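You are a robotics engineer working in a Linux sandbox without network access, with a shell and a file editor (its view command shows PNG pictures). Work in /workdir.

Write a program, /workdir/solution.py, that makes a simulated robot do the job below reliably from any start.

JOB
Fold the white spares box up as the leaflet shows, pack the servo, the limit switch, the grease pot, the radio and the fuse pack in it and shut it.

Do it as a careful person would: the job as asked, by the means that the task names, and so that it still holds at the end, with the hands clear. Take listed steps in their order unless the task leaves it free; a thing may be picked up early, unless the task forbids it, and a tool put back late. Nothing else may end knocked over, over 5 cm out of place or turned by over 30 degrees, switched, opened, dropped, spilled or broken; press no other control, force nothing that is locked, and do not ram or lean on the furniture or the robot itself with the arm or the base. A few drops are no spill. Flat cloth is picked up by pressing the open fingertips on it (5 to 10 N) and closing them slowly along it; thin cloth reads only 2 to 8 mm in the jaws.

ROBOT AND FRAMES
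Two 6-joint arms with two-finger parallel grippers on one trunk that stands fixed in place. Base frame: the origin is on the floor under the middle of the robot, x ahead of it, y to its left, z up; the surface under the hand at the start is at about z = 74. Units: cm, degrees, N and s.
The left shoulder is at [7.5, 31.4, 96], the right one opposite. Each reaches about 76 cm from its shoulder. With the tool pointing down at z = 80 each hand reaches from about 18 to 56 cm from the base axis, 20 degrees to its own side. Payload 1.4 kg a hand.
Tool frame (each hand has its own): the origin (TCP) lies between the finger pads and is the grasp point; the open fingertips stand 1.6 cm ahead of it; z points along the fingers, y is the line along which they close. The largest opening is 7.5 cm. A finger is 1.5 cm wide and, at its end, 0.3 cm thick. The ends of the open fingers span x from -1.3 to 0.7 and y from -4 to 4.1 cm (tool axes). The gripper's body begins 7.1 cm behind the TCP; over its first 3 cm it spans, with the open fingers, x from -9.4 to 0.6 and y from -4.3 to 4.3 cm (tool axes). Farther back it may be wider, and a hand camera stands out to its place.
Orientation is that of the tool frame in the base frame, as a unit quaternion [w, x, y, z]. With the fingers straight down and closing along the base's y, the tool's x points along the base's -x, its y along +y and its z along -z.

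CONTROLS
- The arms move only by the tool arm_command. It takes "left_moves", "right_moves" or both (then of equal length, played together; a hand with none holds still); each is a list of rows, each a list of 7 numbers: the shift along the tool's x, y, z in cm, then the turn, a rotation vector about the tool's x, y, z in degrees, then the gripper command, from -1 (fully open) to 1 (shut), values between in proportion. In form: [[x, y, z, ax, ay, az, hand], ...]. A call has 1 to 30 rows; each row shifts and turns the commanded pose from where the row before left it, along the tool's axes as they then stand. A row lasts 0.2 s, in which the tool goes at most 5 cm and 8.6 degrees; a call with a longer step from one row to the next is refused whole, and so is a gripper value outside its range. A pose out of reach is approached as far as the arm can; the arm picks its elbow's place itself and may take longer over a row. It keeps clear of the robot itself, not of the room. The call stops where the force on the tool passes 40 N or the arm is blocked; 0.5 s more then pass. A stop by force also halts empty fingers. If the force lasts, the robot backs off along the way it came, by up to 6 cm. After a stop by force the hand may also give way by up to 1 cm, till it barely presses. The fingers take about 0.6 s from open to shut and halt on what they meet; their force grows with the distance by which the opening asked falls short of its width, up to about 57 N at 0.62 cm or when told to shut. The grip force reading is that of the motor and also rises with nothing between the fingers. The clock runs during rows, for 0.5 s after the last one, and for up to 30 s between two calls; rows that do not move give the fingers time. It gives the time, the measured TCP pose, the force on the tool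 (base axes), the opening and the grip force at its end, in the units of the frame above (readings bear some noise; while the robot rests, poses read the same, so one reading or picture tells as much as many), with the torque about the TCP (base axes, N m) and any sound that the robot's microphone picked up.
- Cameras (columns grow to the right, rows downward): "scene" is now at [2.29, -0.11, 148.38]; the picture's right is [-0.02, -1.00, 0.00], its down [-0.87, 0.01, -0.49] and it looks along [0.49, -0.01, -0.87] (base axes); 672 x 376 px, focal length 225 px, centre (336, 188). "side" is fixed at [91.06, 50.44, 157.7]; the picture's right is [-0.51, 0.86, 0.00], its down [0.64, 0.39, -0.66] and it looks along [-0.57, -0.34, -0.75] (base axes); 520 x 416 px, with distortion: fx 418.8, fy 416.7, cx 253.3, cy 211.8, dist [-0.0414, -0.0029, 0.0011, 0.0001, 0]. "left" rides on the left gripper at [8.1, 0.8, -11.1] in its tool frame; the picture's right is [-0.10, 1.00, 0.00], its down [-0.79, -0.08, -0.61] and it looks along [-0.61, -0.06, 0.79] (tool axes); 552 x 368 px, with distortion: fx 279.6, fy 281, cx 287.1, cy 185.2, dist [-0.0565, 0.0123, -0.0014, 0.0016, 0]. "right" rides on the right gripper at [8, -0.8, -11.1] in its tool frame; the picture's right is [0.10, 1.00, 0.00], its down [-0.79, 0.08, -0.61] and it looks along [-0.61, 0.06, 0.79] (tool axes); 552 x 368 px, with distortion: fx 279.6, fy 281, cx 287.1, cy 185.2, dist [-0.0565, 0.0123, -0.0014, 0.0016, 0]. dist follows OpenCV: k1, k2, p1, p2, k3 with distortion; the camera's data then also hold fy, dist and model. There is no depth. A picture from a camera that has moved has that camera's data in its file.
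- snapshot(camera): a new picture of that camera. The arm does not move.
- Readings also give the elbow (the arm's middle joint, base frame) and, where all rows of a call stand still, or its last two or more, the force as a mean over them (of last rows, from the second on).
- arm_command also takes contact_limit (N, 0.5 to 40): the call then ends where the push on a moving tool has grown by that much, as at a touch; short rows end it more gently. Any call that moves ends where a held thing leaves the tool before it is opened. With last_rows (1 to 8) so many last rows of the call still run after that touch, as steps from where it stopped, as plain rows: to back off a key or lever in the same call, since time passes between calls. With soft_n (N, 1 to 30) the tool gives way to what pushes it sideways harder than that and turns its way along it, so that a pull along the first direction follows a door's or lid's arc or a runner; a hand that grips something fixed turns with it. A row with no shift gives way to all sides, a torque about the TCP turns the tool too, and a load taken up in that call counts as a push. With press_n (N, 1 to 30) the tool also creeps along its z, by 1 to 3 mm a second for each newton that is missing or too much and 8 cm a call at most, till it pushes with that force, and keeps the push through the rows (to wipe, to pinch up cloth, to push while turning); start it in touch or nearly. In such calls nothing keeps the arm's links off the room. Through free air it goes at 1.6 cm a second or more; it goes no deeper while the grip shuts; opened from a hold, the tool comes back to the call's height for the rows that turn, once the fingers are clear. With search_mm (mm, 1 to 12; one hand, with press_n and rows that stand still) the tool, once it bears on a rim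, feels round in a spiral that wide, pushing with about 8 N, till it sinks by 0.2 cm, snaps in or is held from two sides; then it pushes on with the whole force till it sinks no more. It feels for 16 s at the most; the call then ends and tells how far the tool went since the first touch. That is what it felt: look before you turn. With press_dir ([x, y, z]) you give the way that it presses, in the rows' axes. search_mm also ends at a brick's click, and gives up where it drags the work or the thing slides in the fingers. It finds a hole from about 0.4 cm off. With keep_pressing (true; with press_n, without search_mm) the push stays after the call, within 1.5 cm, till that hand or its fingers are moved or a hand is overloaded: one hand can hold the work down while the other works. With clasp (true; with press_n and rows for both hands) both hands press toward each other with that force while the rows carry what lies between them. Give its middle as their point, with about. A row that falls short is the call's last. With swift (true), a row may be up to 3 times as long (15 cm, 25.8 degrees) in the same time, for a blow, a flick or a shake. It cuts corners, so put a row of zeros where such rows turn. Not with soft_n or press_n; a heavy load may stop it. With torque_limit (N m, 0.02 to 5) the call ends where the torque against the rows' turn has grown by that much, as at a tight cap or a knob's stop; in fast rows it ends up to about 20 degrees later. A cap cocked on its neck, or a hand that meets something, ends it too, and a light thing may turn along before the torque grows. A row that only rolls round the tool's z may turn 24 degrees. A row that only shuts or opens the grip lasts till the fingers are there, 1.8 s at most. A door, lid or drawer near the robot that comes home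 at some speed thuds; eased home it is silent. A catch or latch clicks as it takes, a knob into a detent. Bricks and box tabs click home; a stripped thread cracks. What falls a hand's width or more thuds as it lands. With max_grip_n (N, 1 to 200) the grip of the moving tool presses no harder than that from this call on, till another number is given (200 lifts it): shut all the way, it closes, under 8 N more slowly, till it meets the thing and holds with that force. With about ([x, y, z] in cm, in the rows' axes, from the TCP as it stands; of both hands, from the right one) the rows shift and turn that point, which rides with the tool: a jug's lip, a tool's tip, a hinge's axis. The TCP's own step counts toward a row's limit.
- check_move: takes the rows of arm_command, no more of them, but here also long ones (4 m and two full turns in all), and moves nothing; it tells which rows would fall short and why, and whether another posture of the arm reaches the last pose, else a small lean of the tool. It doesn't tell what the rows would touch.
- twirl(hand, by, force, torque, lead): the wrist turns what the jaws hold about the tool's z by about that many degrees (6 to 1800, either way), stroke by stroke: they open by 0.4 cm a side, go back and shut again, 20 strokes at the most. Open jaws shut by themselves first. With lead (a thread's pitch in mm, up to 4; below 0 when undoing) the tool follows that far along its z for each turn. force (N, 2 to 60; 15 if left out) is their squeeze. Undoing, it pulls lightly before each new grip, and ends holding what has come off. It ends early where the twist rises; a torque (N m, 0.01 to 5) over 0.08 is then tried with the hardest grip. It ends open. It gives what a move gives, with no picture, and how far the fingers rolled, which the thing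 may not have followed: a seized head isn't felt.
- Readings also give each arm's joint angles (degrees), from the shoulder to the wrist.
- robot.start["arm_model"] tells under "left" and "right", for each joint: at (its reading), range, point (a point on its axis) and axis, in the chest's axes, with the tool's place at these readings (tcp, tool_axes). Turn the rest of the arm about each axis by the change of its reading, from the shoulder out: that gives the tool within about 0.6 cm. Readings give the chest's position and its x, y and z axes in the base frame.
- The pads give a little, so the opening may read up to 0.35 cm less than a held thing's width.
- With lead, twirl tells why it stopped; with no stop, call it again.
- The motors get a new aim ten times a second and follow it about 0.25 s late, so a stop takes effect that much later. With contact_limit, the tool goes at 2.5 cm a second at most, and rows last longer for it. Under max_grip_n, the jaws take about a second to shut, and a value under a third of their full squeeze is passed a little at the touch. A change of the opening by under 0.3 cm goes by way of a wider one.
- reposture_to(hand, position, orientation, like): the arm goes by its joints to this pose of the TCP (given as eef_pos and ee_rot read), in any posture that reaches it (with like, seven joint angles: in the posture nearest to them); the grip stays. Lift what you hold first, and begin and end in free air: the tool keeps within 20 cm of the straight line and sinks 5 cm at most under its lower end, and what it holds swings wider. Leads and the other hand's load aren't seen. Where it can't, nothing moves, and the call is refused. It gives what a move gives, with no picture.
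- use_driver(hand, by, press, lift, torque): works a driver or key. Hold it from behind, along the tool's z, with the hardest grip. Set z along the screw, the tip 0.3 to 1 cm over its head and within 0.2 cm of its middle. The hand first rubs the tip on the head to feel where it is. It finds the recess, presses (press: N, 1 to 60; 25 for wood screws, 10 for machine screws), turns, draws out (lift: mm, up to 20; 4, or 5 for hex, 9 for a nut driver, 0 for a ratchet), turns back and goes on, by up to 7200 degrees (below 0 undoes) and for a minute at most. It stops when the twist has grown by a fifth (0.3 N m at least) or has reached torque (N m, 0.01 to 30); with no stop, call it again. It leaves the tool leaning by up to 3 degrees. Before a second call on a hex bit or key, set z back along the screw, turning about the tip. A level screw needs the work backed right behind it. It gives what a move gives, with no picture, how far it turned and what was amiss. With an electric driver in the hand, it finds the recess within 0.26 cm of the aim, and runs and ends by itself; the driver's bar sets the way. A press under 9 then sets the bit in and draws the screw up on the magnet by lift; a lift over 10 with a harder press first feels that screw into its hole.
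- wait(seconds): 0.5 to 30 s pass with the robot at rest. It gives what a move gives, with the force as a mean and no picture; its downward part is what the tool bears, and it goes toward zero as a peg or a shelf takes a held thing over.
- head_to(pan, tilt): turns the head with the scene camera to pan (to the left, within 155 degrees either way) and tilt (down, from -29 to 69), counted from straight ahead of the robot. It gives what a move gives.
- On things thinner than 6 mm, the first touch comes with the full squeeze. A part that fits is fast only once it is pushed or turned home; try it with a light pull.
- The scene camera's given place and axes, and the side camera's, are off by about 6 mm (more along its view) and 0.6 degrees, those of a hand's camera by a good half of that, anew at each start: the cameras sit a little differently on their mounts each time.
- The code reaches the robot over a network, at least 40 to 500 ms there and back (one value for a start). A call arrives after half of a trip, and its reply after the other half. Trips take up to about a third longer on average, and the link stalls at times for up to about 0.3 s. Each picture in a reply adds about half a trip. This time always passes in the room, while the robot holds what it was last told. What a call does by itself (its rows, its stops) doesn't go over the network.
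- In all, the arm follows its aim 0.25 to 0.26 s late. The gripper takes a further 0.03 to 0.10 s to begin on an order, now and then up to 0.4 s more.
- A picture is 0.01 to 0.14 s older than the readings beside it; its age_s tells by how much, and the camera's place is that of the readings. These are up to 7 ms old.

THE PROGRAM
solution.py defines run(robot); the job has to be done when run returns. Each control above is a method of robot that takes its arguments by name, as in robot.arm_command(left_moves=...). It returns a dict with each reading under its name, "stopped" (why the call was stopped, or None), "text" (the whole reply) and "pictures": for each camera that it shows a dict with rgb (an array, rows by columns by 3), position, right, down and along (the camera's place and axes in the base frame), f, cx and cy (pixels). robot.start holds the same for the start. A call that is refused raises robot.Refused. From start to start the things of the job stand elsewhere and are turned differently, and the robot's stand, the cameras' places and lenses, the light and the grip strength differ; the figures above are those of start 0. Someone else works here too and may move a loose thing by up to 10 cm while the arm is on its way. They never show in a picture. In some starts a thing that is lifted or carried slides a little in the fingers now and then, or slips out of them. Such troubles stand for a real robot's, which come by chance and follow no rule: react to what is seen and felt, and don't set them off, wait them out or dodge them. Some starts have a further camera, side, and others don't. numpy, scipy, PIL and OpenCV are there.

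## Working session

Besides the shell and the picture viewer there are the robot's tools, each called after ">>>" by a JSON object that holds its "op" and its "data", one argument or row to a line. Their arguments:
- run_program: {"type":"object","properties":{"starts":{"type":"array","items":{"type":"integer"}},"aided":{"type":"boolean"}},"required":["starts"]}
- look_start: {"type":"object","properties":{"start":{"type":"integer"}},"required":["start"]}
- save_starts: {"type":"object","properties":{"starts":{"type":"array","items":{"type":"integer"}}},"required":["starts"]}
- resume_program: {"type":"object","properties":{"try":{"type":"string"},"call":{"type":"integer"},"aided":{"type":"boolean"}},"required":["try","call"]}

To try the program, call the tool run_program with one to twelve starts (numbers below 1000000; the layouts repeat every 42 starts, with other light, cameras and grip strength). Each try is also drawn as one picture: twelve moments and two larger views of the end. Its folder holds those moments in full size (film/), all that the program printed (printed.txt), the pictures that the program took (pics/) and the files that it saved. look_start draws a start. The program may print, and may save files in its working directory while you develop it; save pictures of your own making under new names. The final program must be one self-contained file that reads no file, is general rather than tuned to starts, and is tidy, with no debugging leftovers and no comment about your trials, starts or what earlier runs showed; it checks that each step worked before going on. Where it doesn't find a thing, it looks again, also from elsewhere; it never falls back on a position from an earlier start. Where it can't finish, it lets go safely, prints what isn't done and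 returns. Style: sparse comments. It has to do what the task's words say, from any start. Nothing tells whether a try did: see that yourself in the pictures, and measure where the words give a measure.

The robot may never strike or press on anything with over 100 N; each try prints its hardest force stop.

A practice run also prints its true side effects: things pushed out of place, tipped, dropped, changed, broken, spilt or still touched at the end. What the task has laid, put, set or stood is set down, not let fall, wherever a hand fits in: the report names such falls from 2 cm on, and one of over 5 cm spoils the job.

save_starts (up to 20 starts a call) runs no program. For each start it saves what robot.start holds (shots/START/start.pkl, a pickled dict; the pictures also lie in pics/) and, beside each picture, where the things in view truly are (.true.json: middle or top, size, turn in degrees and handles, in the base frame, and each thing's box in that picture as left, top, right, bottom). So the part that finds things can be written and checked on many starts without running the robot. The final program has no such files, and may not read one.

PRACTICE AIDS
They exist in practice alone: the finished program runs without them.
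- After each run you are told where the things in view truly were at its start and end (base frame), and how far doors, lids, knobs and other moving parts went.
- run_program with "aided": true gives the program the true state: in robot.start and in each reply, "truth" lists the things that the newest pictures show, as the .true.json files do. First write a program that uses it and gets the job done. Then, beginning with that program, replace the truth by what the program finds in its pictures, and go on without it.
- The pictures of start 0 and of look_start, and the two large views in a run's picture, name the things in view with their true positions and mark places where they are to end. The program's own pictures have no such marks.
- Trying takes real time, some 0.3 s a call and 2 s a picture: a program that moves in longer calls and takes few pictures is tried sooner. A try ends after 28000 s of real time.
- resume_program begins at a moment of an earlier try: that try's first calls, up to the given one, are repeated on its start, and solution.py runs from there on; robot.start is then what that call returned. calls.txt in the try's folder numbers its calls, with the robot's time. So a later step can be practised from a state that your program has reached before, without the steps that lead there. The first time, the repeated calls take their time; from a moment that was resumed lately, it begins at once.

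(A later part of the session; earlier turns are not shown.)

```bash
cd /workdir && cat src/items.py && cat src/lid.py
```

```text
HOLD = np.array([(-6.9, -6.9), (6.9, 7.4)])  # the part of the floor that the wings and the flap leave free


def picking_ways(name, P, square=True):
    """Grips on a part that lies at P in the box frame. Square ones are fit for carrying it."""
    ways = []
    for twist, pitch in itertools.product(range(0, 360, 15), (-15, 0, 12, 24, 33, 41, 45, 50)):
        across = abs(sin(twist)) > 0.7 or name == 'grease pot'
        skew = 0 if name == 'grease pot' else abs(wrap(twist, 90))
        if square and (skew or pitch > 41) or name == 'radio' and abs(sin(twist)) < 0.4:
            continue
        grip = hand_pose(np.eye(4), (0, 0, 1.05 + 0.4 * (pitch > 45)), 1, 0, pitch, twist, at=vec(0.1, 0, 0.9 + 0.7 * (pitch > 45)))
        span = PARTS[name][2][int(across)]
        cost = abs(pitch) / 12 + skew / 8 + 2 * (across == (name == 'limit switch'))
        ways.append(Way(cost, [shift(0, 0, 3.5) @ P @ grip, P @ grip], OPEN if skew else min(span + 2.2, OPEN), [name],
                        bend=0, grip=grip, span=span, kind=(pitch, across)))
    return ways


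def packing_ways(name, pick, packed, angles, end):
    """Places on the floor for a part in this grip. The pot goes in the middle, the others in the corners at that end."""
    ways, width = [], round(pick.span + 0.6, 1)
    cloud, finger = hand_cloud(width)
    middle = shift(0, 0.4 + 0.9 * end, 0)
    for yaw in range(0, 360, 30 if name == 'grease pot' else 90):
        turned = planar(0, 0, yaw, CARD)
        rim = apply(turned, outline(name))
        low, high = HOLD - (rim[:, :2].min(0), rim[:, :2].max(0))
        grid = np.array(list(itertools.product(*np.linspace(low, high, 21).T)))
        places = np.array([shift(u, v, 0) @ turned for u, v in grid])
        gap = gap_to(packed, spread(places, np.r_[outline(name), outline(name) / 2, apply(pick.grip, cloud[finger])]))
        if name == 'grease pot':
            cost = 1.5 * np.linalg.norm(grid - middle[:2, 3], axis=1)
        else:
            cost = 1.5 * (high[0] - np.abs(grid[:, 0]) + np.abs(grid[:, 1] - (high if end > 0 else low)[1]))
        cost += 8 * np.maximum(0.7 - gap, 0)
        tried = (Way(pick.cost + cost[i], [places[i] @ pick.grip, shift(0, 0, 7.5) @ places[i] @ pick.grip], width,
                     only=pick.arm, margin=0.3, bend=0, pick=pick, place=places[i]) for i in np.argsort(cost)[:120] if gap[i] > 0.15)
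        ways += itertools.islice((way for way in tried if way.clear(angles)), 2)
    return ways


def leeway(name, P):
    """How far a part at this pose of the box frame lies inside the way of the wings and the flap."""
    body = apply(P, outline(name) * (*np.divide(PARTS[name][0][:2], PARTS[name][2]), 1))
    return ((7.9, 8.2) - np.abs(body[:, :2] - (0, 0.5))).min()


class Packer(Folder):
    def __init__(self, robot):
        super().__init__(robot)
        self.packed = {}

    def overviews(self):
        """Pictures of the table, from the head and then from the hands."""
        self.park()
        yield self.picture()
        for k, arm in itertools.product(range(4), self.arms):
            x, y = (self.B[:2, 3], (40, 30 * arm.side), (55, 20 * arm.side), (50, 50 * arm.side))[k]
            heading = bearing(y - arm.chain.points[0, 1], x - arm.chain.points[0, 0])
            goal = hand_pose(np.eye(4), (x, y, TABLE + 18), 1, 0, 30, heading + 90)
            if arm.room(goal[None])[0] > 3:
                self.travel({arm: goal}, 12, OPEN)
                yield self.picture(arm)
                self.park(arm)

    def spot(self, name, wrong=()):
        """Searches the table and the box for a part, but not at the wrong places."""
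        areas = [(apply(self.B, middle), reach) for middle, reach in (((0, 0, 0), 60), ((0, 0, CARD), 12), ((0, 22, CARD), 14))]
        for picture in self.overviews():
            merit, P = max((sight_part(picture, name, *area, 0.3, wrong) for area in areas), key=lambda found: found[0])
            if merit > 0.52:
                return P
        raise Trouble(f'the {name} was not found')

    def close_look(self, arm, name, P):
        merit, P = sight_part(self.picture(arm), name, P[:3, 3], 12, 0.15)
        return P if merit > 0.55 else None

    def picks(self, name, square=True):
        """The grips on a part that are in reach, the best of each kind for each arm."""
        ways = [w for w in picking_ways(name, inv(self.B) @ self.loose[name], square) if w.clearance(self.angles) > 0.5]
        table = self.costs(ways, self.B[None], 3 if square else 0.5)[0]
        found = {}
        for j, k in zip(*np.unravel_index(np.argsort(table, None), table.shape)):
            if np.isfinite(table[j, k]) and (k, ways[j].kind) not in found:
                found[k, ways[j].kind] = Way(**{**vars(ways[j]), 'arm': self.arms[k], 'cost': table[j, k]})
        return list(found.values())

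    def grasp(self, name, pick):
        """Looks at the part from just above it and shuts the jaws on it. Tells whether they hold it."""
        arm, P = pick.arm, self.loose.pop(name)
        self.hover(arm, shift(0, 0, 3.5) @ P @ pick.grip, pick.width)
        seen = self.close_look(arm, name, P)
        if seen is None:
            return False
        turn = 0 if name == 'grease pot' else wrap(yaw_of(seen) - yaw_of(P), 180)
        self.loose[name] = seen = planar(*seen[:2, 3], yaw_of(P) + turn, P[2, 3])
        if apart(seen, P)[0] > 1.5 or abs(turn) > 12:
            return False
        self.go(arm, shift(0, 0, 2.2) @ seen @ pick.grip, speed=5)
        self.settle(arm, 0.2)
        if not self.go(arm, seen @ pick.grip, speed=4):
            self.settle(arm, 0.2)
            self.jaws(arm, 0, rest=6, max_grip_n=30)
            if arm.width > 1.4:
                return True
        self.let_go(arm, pick.width)
        return False

    def free_move(self, arm, name):
        """A short move for a held part, to a free place within easy reach."""
        P, rim = self.loose[name], apply(self.B, footprint(self.angles))

        def fitness(move):
            path = spread(np.array([shift(*s * move) @ P for s in (0.25, 0.5, 0.75, 1)]), outline(name))
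            free = min(self.part_gap(path, [name]).min(), np.linalg.norm(path[:, ::2, None] - rim, axis=-1).min(),
                       path[..., 0].min() - self.edge, path[..., 1].min() - self.bounds[0][1] + 5)
            free = min(free, Way(0, [inv(self.B) @ shift(*move) @ arm.goal], OPEN).clearance(self.angles))
            radius = np.linalg.norm((P[:3, 3] + move - arm.chain.points[0])[:2])
            return 20 * min(free, 1) + 2 * min(free, 4) + min(arm.room((shift(*move) @ arm.goal)[None])[0], 3) - abs(radius - 42)

        return max((r * vec(cos(a), sin(a), 0) for r in (2, 4, 8, 12) for a in range(0, 360, 20)), key=fitness)

    def in_box(self, name):
        return np.abs((inv(self.B) @ self.loose[name])[:2, 3]).max() < 8

    def inward_move(self, name):
        """A short move for a held part, away from the walls."""
        P = inv(self.B) @ self.loose[name]

        def fitness(move):
            Q = shift(*move) @ P
            return min(leeway(name, Q), 0.9) + min(gap_to(self.packed, apply(Q, outline(name))), 0.3) - 0.1 * np.linalg.norm(move)

        return self.B[:3, :3] @ max((r * vec(cos(a), sin(a), 0) for r in (1, 1.5, 2) for a in range(0, 360, 15)), key=fitness)

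    def shift_part(self, name):
        """Shifts a part that no square grip reaches, or that lies too near a wall of the box."""
        picks = self.picks(name, False)
        if not picks:
            raise Trouble(f'the {name} is out of reach')
        arm = picks[0].arm
        if self.grasp(name, picks[0]):
            move, start = self.inward_move(name) if self.in_box(name) else self.free_move(arm, name), arm.goal
            self.go(arm, *[shift(*(s * move + (0, 0, up))) @ start for s, up in ((0.15, 0.8), (1, 0.8), (1, 0))], speed=5, rest=2)
            self.let_go(arm, min(arm.width + 2, OPEN), 3.5)
            self.look(arm)
            self.note_part(name, self.close_look(arm, name, shift(*move) @ self.loose[name]))

    def note_part(self, name, P):
        """Counts a part that was seen at P as packed or loose."""
        self.loose.pop(name, None)
        if P is not None and leeway(name, inv(self.B) @ P) > 0:
            self.packed[name] = inv(self.B) @ P
        elif P is not None:
            self.loose[name] = P

    def lower_in(self, way):
        """Lowers a held part to its place on the floor. Tells whether it got there."""
        arm, goal = way.arm, self.B @ way.poses[0]
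        self.go(arm, shift(0, 0, 5.8) @ goal, speed=6)
        self.settle(arm, 0.2)
        for above in (2.8, 1.2, -0.1):
            if self.go(arm, shift(0, 0, above) @ goal, speed=4) or arm.width < 1.4:
                return False
            if arm.force[2] > 12:
                return (arm.now - goal)[2, 3] < 1.3
            if above > 2:
                self.settle(arm, 0.15)
        return True

    def take_stock(self, picture, reach):
        """Updates where the packed parts lie. Returns those that the picture shows."""
        sightings = {name: sight_part(picture, name, (self.B @ P)[:3, 3], reach, 0.2) for name, P in self.packed.items()}
        seen = {name: inv(self.B) @ P for name, (merit, P) in sightings.items() if merit > 0.8}
        self.packed.update(seen)
        return seen

    def stow(self, name, way):
        """Carries the held part into the box and sets it down."""
        arm = way.arm
        del self.loose[name]
        arm.busy = True
        for _ in range(4):
            self.travel({arm: self.B @ way.poses[1]}, self.height() + 0.6)
            if arm.width < 1.4:
                break
            self.take_stock(self.look(arm).views[0].picture, 8)
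            better = self.best(self.places_for(name, way.pick)) or way
            if apart(better.place, way.place)[0] > 0.8 or apart(better.place, way.place)[1] > 1:
                way = better
                self.travel({arm: self.B @ way.poses[1]}, self.height() + 0.6)
            if self.lower_in(way):
                break
        if arm.width > 1.4:
            self.jaws(arm, arm.width + 1.0, rest=3)
        self.go(arm, shift(0, 0, 7) @ arm.goal, speed=6)
        self.jaws(arm, OPEN, rest=2, max_grip_n=200)
        self.look(arm)
        self.note_part(name, self.close_look(arm, name, self.B @ way.place))
        arm.busy = False

    def places_for(self, name, pick):
        end = -1 if pick.arm is self.front_arm() else 1
        if name != 'grease pot' and sum(end * T[1, 3] > 2.5 for T in self.packed.values()) > 1:
            end = -end
        return packing_ways(name, pick, self.packed, self.angles, end)

    def packing_way(self, name):
        """The best way to pick a part up and put it in, or None."""
        ways = [way for pick in self.picks(name) for way in self.places_for(name, pick)]
        goal = self.better_place([ways])[1] if ways and not self.best(ways) else None
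        if goal is not None:
            self.slide_box(goal)
        return self.best(ways)

    def pack(self, name):
        wrong = []
        for _ in range(8):
            if name not in self.loose:
                self.note_part(name, self.spot(name, wrong))
            if name in self.packed:
                return
            before, way = self.loose[name], not self.in_box(name) and self.packing_way(name)
            if not way:
                self.shift_part(name)
            elif self.grasp(name, way.pick):
                self.stow(name, way)
            elif name not in self.loose:
                wrong.append(before[:2, 3])
            if name in self.packed:
                return
        raise Trouble(f'the {name} could not be packed')


def lid_pose(back, lid):
    return panel_poses({'back': back, 'lid': lid})[NAMES.index('lid')]


def behind(poses, width, v):
    """Whether a hand stays on the lid's side of v, which leaves the other hand room at the front wall."""
    return spread(np.array(poses), hand_points(width))[..., 1].min() > v


def hoisting_ways(arm, angles):
    """The hand takes a wing, leaning back, and turns with the lid and the back wall as it raises them."""
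    ways, start = [], lid_pose(angles['back'], angles['lid'])
    for (c, s), v, side, lean, most in itertools.product(SIDES.items(), (21, 24, 27), (1, -1), (0, 15, 28, 38), (48, 56)):
        tilt = about_crease(hinge_frame('wing' + c), angles['wing' + c] - 90)
        grip = tilt @ hand_pose(np.eye(4), (s * 8.2, v, 2.3), side, 0, lean * side)
        poses = [start @ grip] + [lid_pose(a, 0) @ grip for a in np.linspace(0, most, 5)[1:]] + [shift(0, 0, 3) @ start @ grip]
        if behind(poses, 3.0, 2):
            ways.append(Way((56 - most) / 3, poses, 3.0, ['wing' + c], only=arm, fixed=[0, -1], most=most, grip=grip))
    return ways


def fingertip_path(angles, slopes, leans, reaches):
    """The lid's poses at these slopes, and the (x, z) from the back crease of a fingertip that pushes it."""
    backs = np.interp(slopes, (slopes[0], max(98, slopes[0] + 25)), (angles['back'], 90))
    lids = np.array([lid_pose(b, a - b) for a, b in zip(slopes, backs)])
    along = np.radians(np.maximum(slopes, 90 - leans))
    out, off = np.c_[np.cos(along), np.sin(along)], np.c_[np.sin(along), -np.cos(along)]
    ends = spread(lids, vec(0, 31.35, 0)[None])[:, 0, 1:] - (9.15, 0)
    return lids, ends - reaches[:, None] * out + np.interp(slopes + leans, (90, 120, 190), (0.6, 0.3, 0.15))[:, None] * off


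def pushing_way(cost, arm, poses, widths, slopes, lids):
    """A way along these poses, begun from behind the lid, if no more than a fingertip touches the lid."""
    for T, width, lid, slope in zip(poses, widths, lids, slopes):
        cloud, finger = hand_cloud(round(width, 1))
        Q = apply(inv(lid) @ T, cloud)
        if slope < 120 and (np.maximum(-Q[:, 2], Q[:, 1] - 31.4) < np.where(finger, -0.7, 1)).any():
            return []
    entry = shift(0, 3.5, 0) @ poses[0]
    return [Way(cost, [shift(0, 0, 6) @ entry, entry, *poses], 0.0, NAMES, only=arm, fixed=[0, 1], slopes=slopes, widths=widths)]


def raising_ways(arm, angles):
    """Shut jaws go under the lid's end and follow it up, till the back wall stands."""
    start = angles['back'] + angles['lid'] - 2
    slopes = np.linspace(start, 104, int((104 - start) / 6) + 2)
    ways = []
    for lean in (40, 27, 15):
        lids, tips = fingertip_path(angles, slopes, np.full(len(slopes), lean), np.interp(slopes, (start + 10, 120), (2.2, 6)))
        for twist, side, u in itertools.product((-90, -45, 0, 45), (1, -1), (-3, 0, 3)):
            poses = [pose(rot((-lean, 0, 0)), (u, x + 9.15, z)) @ hand_pose(np.eye(4), (0, 0, 0), side, twist=twist) for x, z in tips]
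            ways += pushing_way(abs(u) / 3 + (40 - lean) / 20, arm, poses, 0 * slopes, slopes, lids) if behind(poses, 0.0, 2) else []
    return ways


def closing_ways(arm, angles):
    """One fingertip follows the lid over and slides toward its hinge; the other one opens out to stand behind the back wall."""
    start, H = angles['back'] + angles['lid'] - 2, hinge_frame('back')
    slopes = np.r_[np.linspace(start, 158, int((158 - start) / 6) + 2), 164, 170, 178]
    ways = []
    for first in (40, 27, 15):
        leans = np.interp(slopes, (80, 125), (first, 33))
        lids, tips = fingertip_path(angles, slopes, leans, np.interp(slopes, (50, 90, 118, 158), (2.2, 4.5, 12, 11.3)))
        others = tips + np.interp(slopes, (90, 118), (0.01, 6.9))[:, None] * np.c_[cos(leans), -sin(leans)]
        others[slopes >= 158] = 0.3, 3.7
        for y, side, pitch in itertools.product((-3, 0, 3), (1, -1), (-12, 0, 12, 24)):
            poses, widths = zip(*[jaw_pose(H, a, b, y, side, pitch) for a, b in zip(tips, others)])
            ways += pushing_way(abs(y) / 2 + abs(pitch) / 12 + (40 - first) / 20, arm, poses, widths, slopes, lids)
    return ways


def guiding_ways(arm, angles):
    """Shut jaws stand against the outside of the front wall, then bend the flap in over it, then bear on the lid."""
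    H = hinge_frame('front')
    flaps = [panel_poses({'back': 90, 'lid': slope - 90, 'flap': flap})[NAMES.index('flap')]
             for slope, flap in ((158, min(angles['flap'], 85)), (159, 112), (170, 110))]
    face = [apply(inv(H) @ T, (0, 33.65, -0.25))[[0, 2]] for T in flaps]
    tips = [(2.4, 8), (2.4, 3.8), (0.4, 3.8), (3.2, face[0][1] + 0.6), *face, (0.6, 7), (0, 10), (-2.6, 9), (-2.6, 5.2)]
    ways = []
    for y, side, pitch, lean in itertools.product((-2, 0, 2), (1, -1), (-12, 0, 12, 24), (42, 34)):
        poses = [hand_pose(H, (x, y, z), side, -lean, pitch) for x, z in tips]
        ways.append(Way(abs(y) / 2 + abs(pitch) / 12 + (42 - lean) / 6, poses, 0.0, NAMES, only=arm))
    return ways


class Closer(Packer):
    def slope(self):
        return self.angles['back'] + self.angles['lid']

    def hoist(self, way):
        """Raises the lid by a wing, so that it comes to rest off the table."""
        arm = way.arm
        self.approach(arm, self.B @ way.poses[0], 3, 3.0)
        self.jaws(arm, 0, rest=4, max_grip_n=200)
        arc = [self.B @ lid_pose(a, 0) @ way.grip for a in np.linspace(0, way.most, 9)]
        self.go(arm, *arc[1:], speed=6)
        self.take(self.robot.wait(seconds=6))
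        self.go(arm, *arc[:2:-1], speed=6)
        self.jaws(arm, 2.5, rest=2)
        self.go(arm, arm.goal @ shift(0, 0, -4))
        self.angles['back'] = 20

    def push(self, way, last):
        """Goes behind the lid and pushes it to this slope. Tells whether it gave way."""
        arm, poses = way.arm, self.B @ way.poses
        self.travel({arm: poses[0]}, self.height(), way.widths[0])
        self.go(arm, poses[1], speed=8)
        self.settle(arm, 0.2)
        goals = [(T, width) for T, width, slope in zip(poses[2:], way.widths, way.slopes) if slope <= last]
        for k in range(0, len(goals), 2):
            if self.go(arm, *goals[k:k + 2], speed=5) or apart(arm.now, arm.goal)[0] > 2.2:
                return False
        return True

    def back_off(self, way, slope):
        """Lets the lid come back to about this slope, and takes the hand away behind it."""
        arm, poses = way.arm, self.B @ way.poses[2:]
        reached = np.argmin([apart(T, arm.goal)[0] for T in poses])
        first = min(np.searchsorted(way.slopes, slope), reached)
        self.go(arm, *list(zip(poses, way.widths))[first:reached + 1][::-1], speed=7)
        self.go(arm, self.B @ shift(0, 5, 0) @ inv(self.B) @ arm.goal)

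    def raise_back(self, way):
        self.push(way, 104)
        self.take(self.robot.wait(seconds=8))
        self.back_off(way, 36)
        self.angles['back'] = 60

    def tuck_flap(self, push, guide):
        """Brings the lid over and its flap in behind the front wall, and presses it home."""
        back, front, poses = push.arm, guide.arm, self.B @ guide.poses
        self.hover(front, poses[0], 0.0)
        self.go(front, poses[1], speed=6)
        self.settle(front, 0.2)
        self.go(front, poses[2], speed=3)
        self.settle(front)
        if not self.push(push, 158):
            self.back_off(push, 80)
            self.go(front, poses[1], poses[0], speed=8)
            return
        self.settle(back, 0.2)
        self.go(front, poses[1], poses[0], poses[3], speed=8)
        self.settle(front, 0.2)
        self.go(front, poses[4], poses[5], speed=3)
        for arm in (front, back, front):
            self.settle(arm, 0.2)
        down = list(zip(self.B @ push.poses[-3:], push.widths[-3:]))
        self.play({back: self.track(back, down[:2], 3), front: self.track(front, [poses[6]], 2.5)})
        self.go(back, down[2], speed=3)
        self.go(front, *poses[7:10], speed=7)
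        self.go(front, poses[10], speed=3)
        self.press(front, (2.5, 2.5))
        self.take(self.robot.wait(seconds=10))
        self.go(back, self.B @ shift(0, 2.5, 6) @ inv(self.B) @ back.goal)
        self.lift_off(front, 6)
        self.go(front, self.B @ shift(0, -7, 2) @ inv(self.B) @ front.goal)
```

```bash
cd /workdir && cat src/motion.py && cat src/bench.py && cat src/parts.py
```

```text
TIP = vec(0.2, 0, 1.52)
OPEN = 7.5
STIFFNESS = vec(470, 620, 450, 60, 24, 21)  # of the joints, in N cm a degree


def hand_pieces(width):
    """The corners of the hand's convex pieces in the tool frame: two fingers, body, camera and wrist."""
    w = width / 2
    finger = [(0.6, w, 1.6), (-0.3, w + 0.3, 1.6), (0.6, w + 1, -1.4), (-3.2, w + 0.6, -1.4), (-8.5, w + 1.6, -5.5),
              (0.6, w + 1.6, -5.5), (0.6, w, -7), (-8.5, w, -7)]
    halves = [[(-9.4, 5.2, -7.1), (0.6, 5.2, -7.1), (-9.4, 5.2, -10), (0.6, 5.2, -10), (-8, 3, -14), (-0.8, 3, -14)],
              [(0.6, 1.5, -12), (6, 2.6, -9), (10.3, 2.6, -10), (9, 2.6, -14)],
              [(-8, 3, -14), (-0.8, 3, -14), (-8, 4, -27), (-0.8, 4, -27)]]
    mirror = vec(1, -1, 1)
    return [np.array(finger), finger * mirror] + [np.r_[half, half * mirror] for half in halves]


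def hand_points(width):
    return np.concatenate(hand_pieces(width))


@functools.lru_cache(None)
def hand_cloud(width):
    """Points all over the hand, and which of them belong to the fingers."""
    clouds = []
    for corners in hand_pieces(width):
        P = np.concatenate([np.linspace(a, b, int(np.linalg.norm(b - a)) + 2) for a, b in itertools.combinations(corners, 2)])
        P = np.r_[corners, P]
        clouds.append(np.r_[corners, P[np.unique(np.floor(P / 2), axis=0, return_index=True)[1]]])
    cloud = np.concatenate(clouds)
    return cloud, np.arange(len(cloud)) < len(clouds[0]) + len(clouds[1])


def spread(poses, points):
    """The points carried by each of an array of poses."""
    return points @ np.swapaxes(poses[..., :3, :3], -1, -2) + poses[..., None, :3, 3]


def hand_pose(frame, tip, side, roll=0.0, pitch=0.0, twist=0.0, at=TIP):
    """A tool pose in some frame: the jaws close along its x and the camera is toward side times its y.

    roll leans the hand's body toward -x and pitch leans it toward the camera; twist turns it all about the upright.
    """
    R = rot((0, 0, twist)) @ rot((0, -roll, 0)) @ rot((-side * pitch, 0, 0)) @ rot((0, 0, 90 * side)) @ rot((180, 0, 0))
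    return frame @ pose(R, np.asarray(tip, float) - R @ at)


def reading(reply, hand):
    w, x, y, z = reply[hand + '_ee_rot']
    return pose(Rotation.from_quat([x, y, z, w]).as_matrix(), reply[hand + '_eef_pos'])


class Arm:
    """One arm. goal and now are true poses; aim and read are what the robot takes them for."""

    def __init__(self, hand, start):
        self.hand = hand
        self.side = 1 if hand == 'left' else -1
        self.chain = Chain(start['arm_model'][hand], pose(np.array(start['chest axes']).T, start['chest position']))
        self.offsets = np.zeros(6)
        self.mount_error = np.eye(4)
        self.update(start)
        self.start_afresh()
        self.opening = OPEN
        self.busy = False

    def update(self, reply):
        self.read = reading(reply, self.hand)
        self.joints = reply[self.hand + '_joint angles']
        self.q = np.array(self.joints)[self.chain.used]
        self.width = reply[self.hand + '_width']
        self.squeeze = reply[self.hand + '_gripper_force']
        self.force = np.array(reply[self.hand + '_wrist_force'])

    def start_afresh(self):
        self.aim, self.goal, self.trim, self.load = self.read, self.now, np.zeros(3), np.zeros(2)
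        self.unsure = True

    def correction(self, q, offsets):
        return self.chain.forward(q + offsets) @ inv(self.chain.forward(q))

    @property
    def now(self):
        return self.correction(self.q, self.offsets) @ self.read

    def command(self):
        """The aim that brings the hand to its goal while the two fingertips bear down with their load."""
        q = self.chain.inverse(self.goal)[0]
        _, points, axes = self.chain.frames(q)
        tips = apply(self.goal, TIP + np.outer((-1, 1), (0, self.opening / 2, 0)))
        torque = sum((np.cross(tip - points, (0, 0, load)) * axes).sum(1) for tip, load in zip(tips, self.load))
        return shift(*self.trim) @ self.correction(q, -self.offsets - torque / STIFFNESS) @ self.goal

    def rows(self, track):
        rows = []
        for self.goal, self.opening, self.load in track:
            step = inv(self.aim) @ self.command()
            move, turn = step[:3, 3], unrot(step[:3, :3])
            move = move * min(1, 4.95 / (np.linalg.norm(move) + 1e-9))
            turn = turn * min(1, 8.55 / (np.linalg.norm(turn) + 1e-9))
            self.aim = self.aim @ pose(rot(turn), move)
            rows.append([float(x) for x in (*move, *turn, np.clip(1 - 2 * self.opening / OPEN, -1, 1))])
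        return rows

    def balls(self):
        """Balls (x, y, z, radius) that fill the arm from shoulder to wrist."""
        joints = self.chain.frames(self.q + self.offsets)[1][1:5]
        return [(*p, 4.5) for a, b in zip(joints, joints[1:]) for p in np.linspace(a, b, 12)]

    def room(self, poses, width=OPEN, bend=0):
        """For each pose, the degrees left to a joint's limit or the elbow's least bend; below 0 where the trunk is in the way."""
        q, room = self.chain.inverse(poses)
        q = q - self.offsets
        room = np.minimum(room, np.minimum(self.chain.hi[3] - q[..., 3], q[..., 2] - self.chain.straight - bend))
        P = spread(poses, hand_points(width))
        trunk = np.maximum(P[..., 0] - 16.5, P[..., 2] - 93).min(-1)
        shoulder = (np.linalg.norm(P[..., :2] - self.chain.points[0, :2], axis=-1) - 11).min(-1)
        return np.minimum(room, 4 * np.minimum(trunk, shoulder))

    def raised(self, T, height):
        """The pose lifted till all of the hand is above height; drawn in or tipped outward where the arm needs that."""
        inward = unit(np.r_[self.chain.points[0, :2] - T[:2, 3], 0])
        best, least = None, np.inf
        for back, tip in itertools.product(range(0, 13, 2), range(0, 49, 4)):
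            if back + tip / 4 < least:
                U = shift(*back * inward) @ turn_about(T[:3, 3], tip * np.cross((0, 0, 1), inward)) @ T
                U = shift(0, 0, max(0, TABLE + height - apply(U, hand_points(OPEN))[:, 2].min())) @ U
                room = self.room(np.array([blend(T, U, 0.5), U]))
                cost = back + tip / 4 + 10 * np.maximum((1, 2.9) - room, 0).sum()
                if cost < least:
                    best, least = U, cost
        return best


class Rig:
    """Both arms and the cameras."""

    def __init__(self, robot):
        self.robot = robot
        self.arms = [Arm(h, robot.start) for h in HANDS]
        self.scene_error = np.eye(4)
        self.heard = ''

    def other(self, arm):
        return self.arms[self.arms[0] is arm]

    def take(self, reply):
        for arm in self.arms:
            arm.update(reply)
        self.heard += reply.get('heard') or ''
        return reply

    def play(self, tracks, carrying=False, **options):
        """Runs lists of (true pose, opening, load), one entry a row. Returns why it ended early, or None."""
        n = max(len(t) for t in tracks.values())
        tracks = {arm: t + [t[-1]] * (n - len(t)) for arm, t in tracks.items()}
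        first, repeats = 0, 2
        while first < n:
            moves = {arm.hand + '_moves': arm.rows(track[first:first + 30]) for arm, track in tracks.items()}
            reply = self.take(self.robot.arm_command(**moves, **options))
            trouble = reply['stopped']
            for arm in self.arms:
                short = [line for line in reply['text'].split('\n') if line.startswith(arm.hand + ' hand')]
                if reply['stopped'] or short and (np.array(apart(arm.aim, arm.read)) > (2, 5)).any():
                    arm.start_afresh()
                    trouble = trouble or short[0]
                arm.unsure |= bool(short)
            lost = re.search(r'row (\d+).*held thing left', trouble or '')
            if trouble and (carrying or not lost):
                return trouble
            repeats -= bool(lost)
            first += int(lost.group(1)) - (repeats >= 0) if lost else 30
        return None

    def track(self, arm, goals, speed, width=None, rest=0, load=None):
        """Rows through the goals at speed cm a second, the opening going evenly to each (pose, opening)."""
        rows, A, w = [], arm.goal, arm.opening if width is None else width
        for goal in goals:
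            B, w1 = goal if isinstance(goal, tuple) else (goal, w)
            cm, degrees = apart(A, B)
            n = max(1, int(np.ceil(max(5 * cm / speed, degrees / min(7.5, speed)) - 0.05)))
            rows += [(blend(A, B, i / n), w + (w1 - w) * i / n) for i in range(1, n + 1)]
            A, w = B, w1
        rows += [(A, w)] * rest
        loads = np.linspace(arm.load, arm.load if load is None else load, len(rows) + 1)[1:]
        return [(*row, share) for row, share in zip(rows, loads)]

    def go(self, arm, *goals, speed=10.0, width=None, rest=0, load=None, **options):
        return self.play({arm: self.track(arm, goals, speed, width, rest, load)}, **options)

    def jaws(self, arm, width, rest=3, **options):
        return self.go(arm, width=width, rest=rest, **options)

    def settle(self, arm, within=0.12):
        """Trims the aim till the hand stands where it was sent."""
        gain, last = 0.9, np.zeros(3)
        for _ in range(3):
            miss = apply(arm.goal, TIP) - apply(arm.now, TIP)
            if np.abs(miss).max() < within:
                break
            gain, last = gain * (0.45 if miss @ last < -0.4 * last @ last else 1), miss
            arm.trim = np.clip(arm.trim + gain * miss, -1.2, 1.2)
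            self.go(arm, rest=1)

    def press(self, arm, load, gap=0.0):
        """Lowers the hand by the gap that is left, and makes its two fingertips bear down with these forces."""
        stopped = gap and self.go(arm, shift(0, 0, -gap - 0.15) @ arm.goal, speed=2.5)
        deeper = 0.02 * (sum(load) - max(arm.load.sum(), arm.force[2]))
        stopped = stopped or self.go(arm, shift(0, 0, -deeper) @ arm.goal, load=np.array(load, float), rest=3)
        for _ in range(3):
            if stopped or abs(self.sinking(arm)) < 0.14:
                break
            stopped = self.go(arm, shift(0, 0, -self.sinking(arm)) @ arm.goal, speed=2.5)
        return stopped

    def sinking(self, arm):
        """How much deeper a hand has to go to bear down with its load."""
        return float(np.clip((arm.load.sum() - arm.force[2]) / 22, -0.3, 0.3))

    def route(self, arm, goal, height, width):
        """Rows up to where all of the hand is above height, over by the joints, and down to the goal."""
        for extra in (0, 2, 4, 7):
            A, B = arm.raised(arm.goal, height + extra), arm.raised(goal, height + extra)
            qa, qb = arm.chain.inverse(np.array([A, B]))[0]
            n = int(np.ceil(max(apart(A, B)[0] / 1.5, np.abs(qb - qa).max() / 3, 1)))
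            way = [arm.chain.forward(qa + (qb - qa) * i / n) for i in range(1, n + 1)]
            if min(apply(T, hand_points(OPEN))[:, 2].min() for T in way) > TABLE + height - 1:
                break
        kept = [A]
        for T, after in zip(way, way[1:]):
            cm, degrees = apart(kept[-1], after)
            if cm > 4.2 or degrees > 7.5:
                kept.append(T)
        rows = self.track(arm, [A], 14)
        n = int(np.ceil(apart(B, goal)[0] / 2.2)) + 1
        way = kept[1:] + [blend(B, goal, 1 - (1 - i / n) ** 1.6) for i in range(n + 1)]
        return rows + [(T, arm.opening if width is None else width, np.zeros(2)) for T in way]

    def pin_aim(self, arm, goal=None):
        """Rows are steps from the commanded pose; after a stop this makes that pose known again, here or at a near goal."""
        arm.start_afresh()
        if goal is not None:
            arm.goal = goal
            arm.aim = arm.command()
        x, y, z, w = map(float, Rotation.from_matrix(arm.aim[:3, :3]).as_quat())
        try:
            self.take(self.robot.reposture_to(hand=arm.hand, position=arm.aim[:3, 3].tolist(), orientation=[w, x, y, z],
                                              like=list(arm.joints)))
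            arm.unsure = False
        except self.robot.Refused as e:
            print('REFUSED', e)
            arm.start_afresh()

    def travel(self, goals, height, width=None):
        """Takes each arm to its goal over everything that is lower than height."""
        for _ in range(3):
            for arm in goals:
                arm.trim = np.zeros(3)
                if arm.unsure:
                    self.pin_aim(arm)
            self.play({arm: self.route(arm, goal, height, width) for arm, goal in goals.items()})
            for arm, goal in goals.items():
                if arm.unsure and (np.array(apart(arm.now, goal)) < (5, 12)).all():
                    self.pin_aim(arm, goal)
            goals = {arm: goal for arm, goal in goals.items() if (np.array(apart(arm.now, goal)) > (1.8, 5)).any()}
            if not goals:
                return
            for arm in goals:
                arm.start_afresh()
        raise Trouble('a hand did not get where it was sent')

    def picture(self, arm=None):
        """A picture from an arm's camera or else from the head's, with its pose corrected."""
        name = arm.hand if arm else 'scene'
        picture = Picture(self.robot.snapshot(camera=name)['pictures'][name])
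        if arm:
            picture.T = arm.correction(arm.q, arm.offsets) @ picture.given @ arm.mount_error
        else:
            picture.T = picture.given @ self.scene_error
        picture.balls = [ball for other in self.arms if other is not arm for ball in other.balls()]
        return picture


class Bench(Rig):
    """The robot together with what it knows of the box."""

    def __init__(self, robot):
        super().__init__(robot)
        self.B = None
        self.angles = {name: 0.0 for name in HINGES}
        self.edge = 0.0

    def rest_pose(self, arm):
        return hand_pose(np.eye(4), (25, 48 * arm.side, TABLE + 23), arm.side, twist=115 * arm.side)

    def height(self):
        """A height over the table that clears the box and the parts."""
        return max(4.0, 2 + footprint(self.angles)[:, 2].max())

    def parked(self, arm):
        return apart(arm.goal, self.rest_pose(arm))[0] < 3

    def park(self, *arms):
        goals = {arm: self.rest_pose(arm) for arm in arms or self.arms if not self.parked(arm) or arm.unsure}
        if goals:
            self.travel(goals, max(16, self.height()), OPEN)

    def find_blank(self):
        for pan, tilt in ((0, 57), (15, 50), (-15, 64)):
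            self.take(self.robot.head_to(pan=pan, tilt=tilt))
            view = View(self.picture(), (0.6, 0.6))
            fit = max((Fit([view], B, {}, slide=3, reaches=(5, 3, 2)) for B in blank_guesses(view.picture)),
                      key=lambda f: f.merit)
            if fit.share() > 0.6:
                return fit.B
        raise Trouble('the flat box was not found')

    def sight_from_hands(self, B):
        """Looks at the blank from many postures of both arms, and at the fingertips in the same pictures."""
        sightings, tips = [], []
        for arm in self.arms:
            pictures = []
            for goal in survey_poses(arm, B, 7):
                self.travel({arm: goal}, 5)
                pictures.append(self.picture(arm))
                seen = sight_blank(pictures[-1], B)
                if seen:
                    sightings.append((arm, arm.q, pictures[-1].given, *seen))
            mount = inv(arm.read) @ pictures[-1].given
            pixels = sight_tips(pictures, mount, arm.width)
            if pixels is not None:
                tips.append((arm, pictures[0], mount, arm.width, pixels))
            self.park(arm)
        return sightings, tips

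    def survey(self):
        """Finds the blank and calibrates both arms and the head's camera on it."""
        self.park()
        B = self.find_blank()
        for _ in range(3):
            sightings, tips = self.sight_from_hands(B)
            before, B = B, self.find_blank()
            if apart(before, B)[0] < 1 and all(sum(s[0] is arm for s in sightings) >= 4 for arm in self.arms):
                break
        else:
            raise Trouble('the hand cameras did not make out the blank')
        self.B = calibrate(self.arms, sightings, tips, B)
        view = View(self.picture(), (0.7, 0.7))
        self.scene_error = inv(view.picture.given) @ Fit([view], self.B, {}, slide=0.01, reaches=(7, 5, 3, 2)).cameras[0]
        view.picture.T = view.picture.given @ self.scene_error
        self.edge = table_edge(view.picture, self.B)

    def interpret(self, views, changed, slide):
        """Lays the box on the views: first its pose, by the panels that haven't moved, then the hinges that have."""
        moved = {n for name in changed for n in family(name)}
        among = [n for n in NAMES if n not in moved]
        angles = dict(self.angles)
        guesses = [self.B] + slid_poses(views if slide < 3 else views[-1:], self.B, angles, slide, 3 * slide + 2, among)
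        if slide >= 3:
            guesses += [slid_poses(views, B, angles, 1.2, 4, among)[0] for B in guesses[1:]]
        fit = max((Fit(views, B, angles, slide=1.5, reaches=(6, 3), among=among) for B in guesses), key=lambda f: f.merit)
        doubts = {n: 8 if n in changed else 2.5 for n in angles if n in changed or angles[n] > 2}
        options = likely_angles(views, fit.B, angles, changed) if changed else [angles]
        return max((Fit(views, fit.B, a, doubts, slide=0.5, reaches=(5, 3, 3)) for a in options), key=lambda f: f.worth(changed))

    def make_out(self, views, changed, slide):
        fit = self.interpret(views, changed, slide)
        if fit.share() < 0.7:
            fit = max(fit, self.interpret(views, changed, 7), key=lambda f: f.merit - 5 * apart(f.B, self.B)[0])
        return fit

    def look(self, *arms, changed=None, slide=1.5):
        """Updates the box's pose and angles. changed gives the range in which each moved hinge may now stand."""
        changed = changed or {}
        views = [View(self.picture(arm), (0.25, 0.12)) for arm in arms] + [View(self.picture(), (0.12, 0.2))]
        self.seen(views, changed, slide)
        fit = self.make_out(views, changed, slide)
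        idle = [arm for arm in self.arms if not arm.busy and not self.parked(arm)]
        if idle and (fit.share() < 0.6 or any(fit.share(family(name), 12) < 0.68 for name in changed)):
            self.park(*idle)
            views[-1] = View(self.picture(), (0.12, 0.2))
            self.seen(views, changed, slide)
            fit = self.make_out(views, changed, slide)
        if fit.share() < 0.42:
            raise Trouble('the box was not made out')
        self.B, self.angles = planar(*fit.B[:2, 3], yaw_of(fit.B), TABLE), fit.angles
        return fit


PARTS = {  # the body's length, width and height; its label; its length and width with all that sticks out
    'servo': ((4.0, 3.6, 2.0), (3.3, 2.1), (5.4, 4.6)),
    'limit switch': ((4.2, 2.6, 1.8), (3.0, 1.4), (4.2, 4.4)),
    'grease pot': ((4.2, 4.2, 2.4), (2.8, 1.9), (4.2, 4.2)),
    'radio': ((4.8, 3.4, 2.0), (3.5, 2.2), (8.4, 3.4)),
    'fuse pack': ((5.4, 3.6, 2.2), (3.6, 2.3), (5.4, 3.6))}


def outline(name):
    """Points round a part, in its own frame."""
    turns = np.arange(0, 360, 7.5)
    P = np.c_[cos(turns), sin(turns), 0 * turns]
    return (P if name == 'grease pot' else P / np.abs(P).max(1)[:, None]) * (*PARTS[name][2], 0) / 2


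def gap_to(parts, P):
    """How far each set of points stays from the parts that lie at these poses."""
    gap = np.full(P.shape[:-2], 9.0)
    for name, T in parts.items():
        Q = np.abs(apply(inv(T), P))
        across = np.hypot(Q[..., 0], Q[..., 1]) - 2.1 if name == 'grease pot' else (Q[..., :2] - vec(*PARTS[name][2]) / 2).max(-1)
        gap = np.minimum(gap, np.maximum(across, Q[..., 2] - PARTS[name][0][2]).min(-1))
    return gap


def ramp(x, zero, one):
    return np.clip((x - zero) / (one - zero), 0, 1).astype(np.float32)


def table_colour(picture):
    rgb = picture.rgb[::4, ::4].reshape(-1, 3) + 8.0
    green = np.log(rgb[:, 1] ** 2 / rgb[:, 0] / rgb[:, 2])
    usable = (rgb[:, 1] > 80) & (green < 0.55)
    return np.median(rgb[usable & (green >= np.percentile(green[usable], 95) - 0.07)], axis=0)


def evidence(name, image, table, step):
    """For each point of an image, how much it has of the part's colour, of a label's white and of the table."""
    tone = np.log((image + 8) / table).astype(np.float32)
    n = int(1 / step)
    around = ndimage.percentile_filter(tone.max(-1)[::n, ::n], 60, size=11).clip(-0.6, 0.1)
    tone -= cv2.resize(around, image.shape[1::-1])[..., None]
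    red, blue, level = tone[..., 0] - tone[..., 1], tone[..., 2] - tone[..., 1], tone.max(-1)
    colour = {'radio': ramp(blue, 0.25, 0.5) * ramp(red, 0.35, 0.2),
              'fuse pack': ramp(blue, -0.1, -0.45) * ramp(red, -0.05, 0.08) * ramp(red, 0.7, 0.5),
              'servo': ramp(level, -0.05, -0.5) * ramp(np.hypot(red - 0.1, blue - 0.15), 0.4, 0.25),
              'limit switch': ramp(red, 0.2, 0.5) * ramp(blue, -0.4, -0.2),
              'grease pot': ramp(red, -0.03, -0.3) * ramp(blue, 0.25, 0.1)}[name]
    white = ramp(tone.min(-1), -0.25, 0.1) * ramp(np.hypot(red - 0.1, blue - 0.1), 0.45, 0.25)
    if name == 'servo':
        white *= ramp(red, 0.01, 0.05) * ramp(red + blue, 0.05, 0.12)
    return colour, white, ramp(np.hypot(red, blue), 0.15, 0.09) * ramp(level, -0.55, -0.35)


def part_zones(name, yaw, step):
    """Weights for the means over a part's label, the rim of its top, a band round it and the ground farther off."""
    (length, width, _), label, _ = PARTS[name]
    x, y = np.mgrid[-int(5.5 / step):int(5.5 / step) + 1, -int(5.5 / step):int(5.5 / step) + 1] * step
    u, v = np.abs(x * cos(yaw) + y * sin(yaw)), np.abs(y * cos(yaw) - x * sin(yaw))
    off_label = np.maximum(u - label[0] / 2, v - label[1] / 2)
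    off_body = np.hypot(u, v) - length / 2 if length == width else np.maximum(u - length / 2, v - width / 2)
    on_label, on_body = ramp(off_label, step / 2, -step / 2), ramp(off_body, step / 2, -step / 2)
    zones = on_label, on_body - on_label, ramp(off_body, 1, 0.8) - on_body, ramp(off_body, 1.6, 1.8) * ramp(off_body, 3, 2.8)
    return [zone / zone.sum() for zone in zones]


def sight_part(picture, name, around, reach, step, apart_from=()):
    """How much the likeliest thing within reach of a point looks like the part, and its pose."""
    xs, ys = (c + np.arange(-reach - 4, reach + 4, step) for c in around[:2])
    image, seen = picture.from_above(xs, ys, around[2] + PARTS[name][0][2])
    colour, white, ground = (e * seen for e in evidence(name, image, table_colour(picture), step))
    allowed = np.hypot(xs[:, None] - around[0], ys - around[1]) < reach
    for x, y in apart_from:
        allowed &= np.hypot(xs[:, None] - x, ys - y) > 4
    if reach > 20:
        allowed = allowed * ramp(cv2.filter2D(ground, -1, part_zones(name, 0, step)[3]), 0, 0.5)
    found = []
    for yaw in np.arange(0, 180, 50 * step if reach > 20 else 4):
        label, rim, band, _ = part_zones(name, yaw, step)
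        own, pale = cv2.filter2D(colour, -1, rim - (label + band) / 2), cv2.filter2D(white, -1, label - rim)
        merit = allowed * (own + np.minimum(pale, own) - 2 * np.maximum(0.25 - pale, 0) * (name == 'servo'))
        i, j = np.unravel_index(merit.argmax(), merit.shape)
        found.append((float(merit[i, j]), xs[i], ys[j], yaw))
    merit, x, y, yaw = max(found)
    return merit, planar(x, y, yaw, around[2])
```

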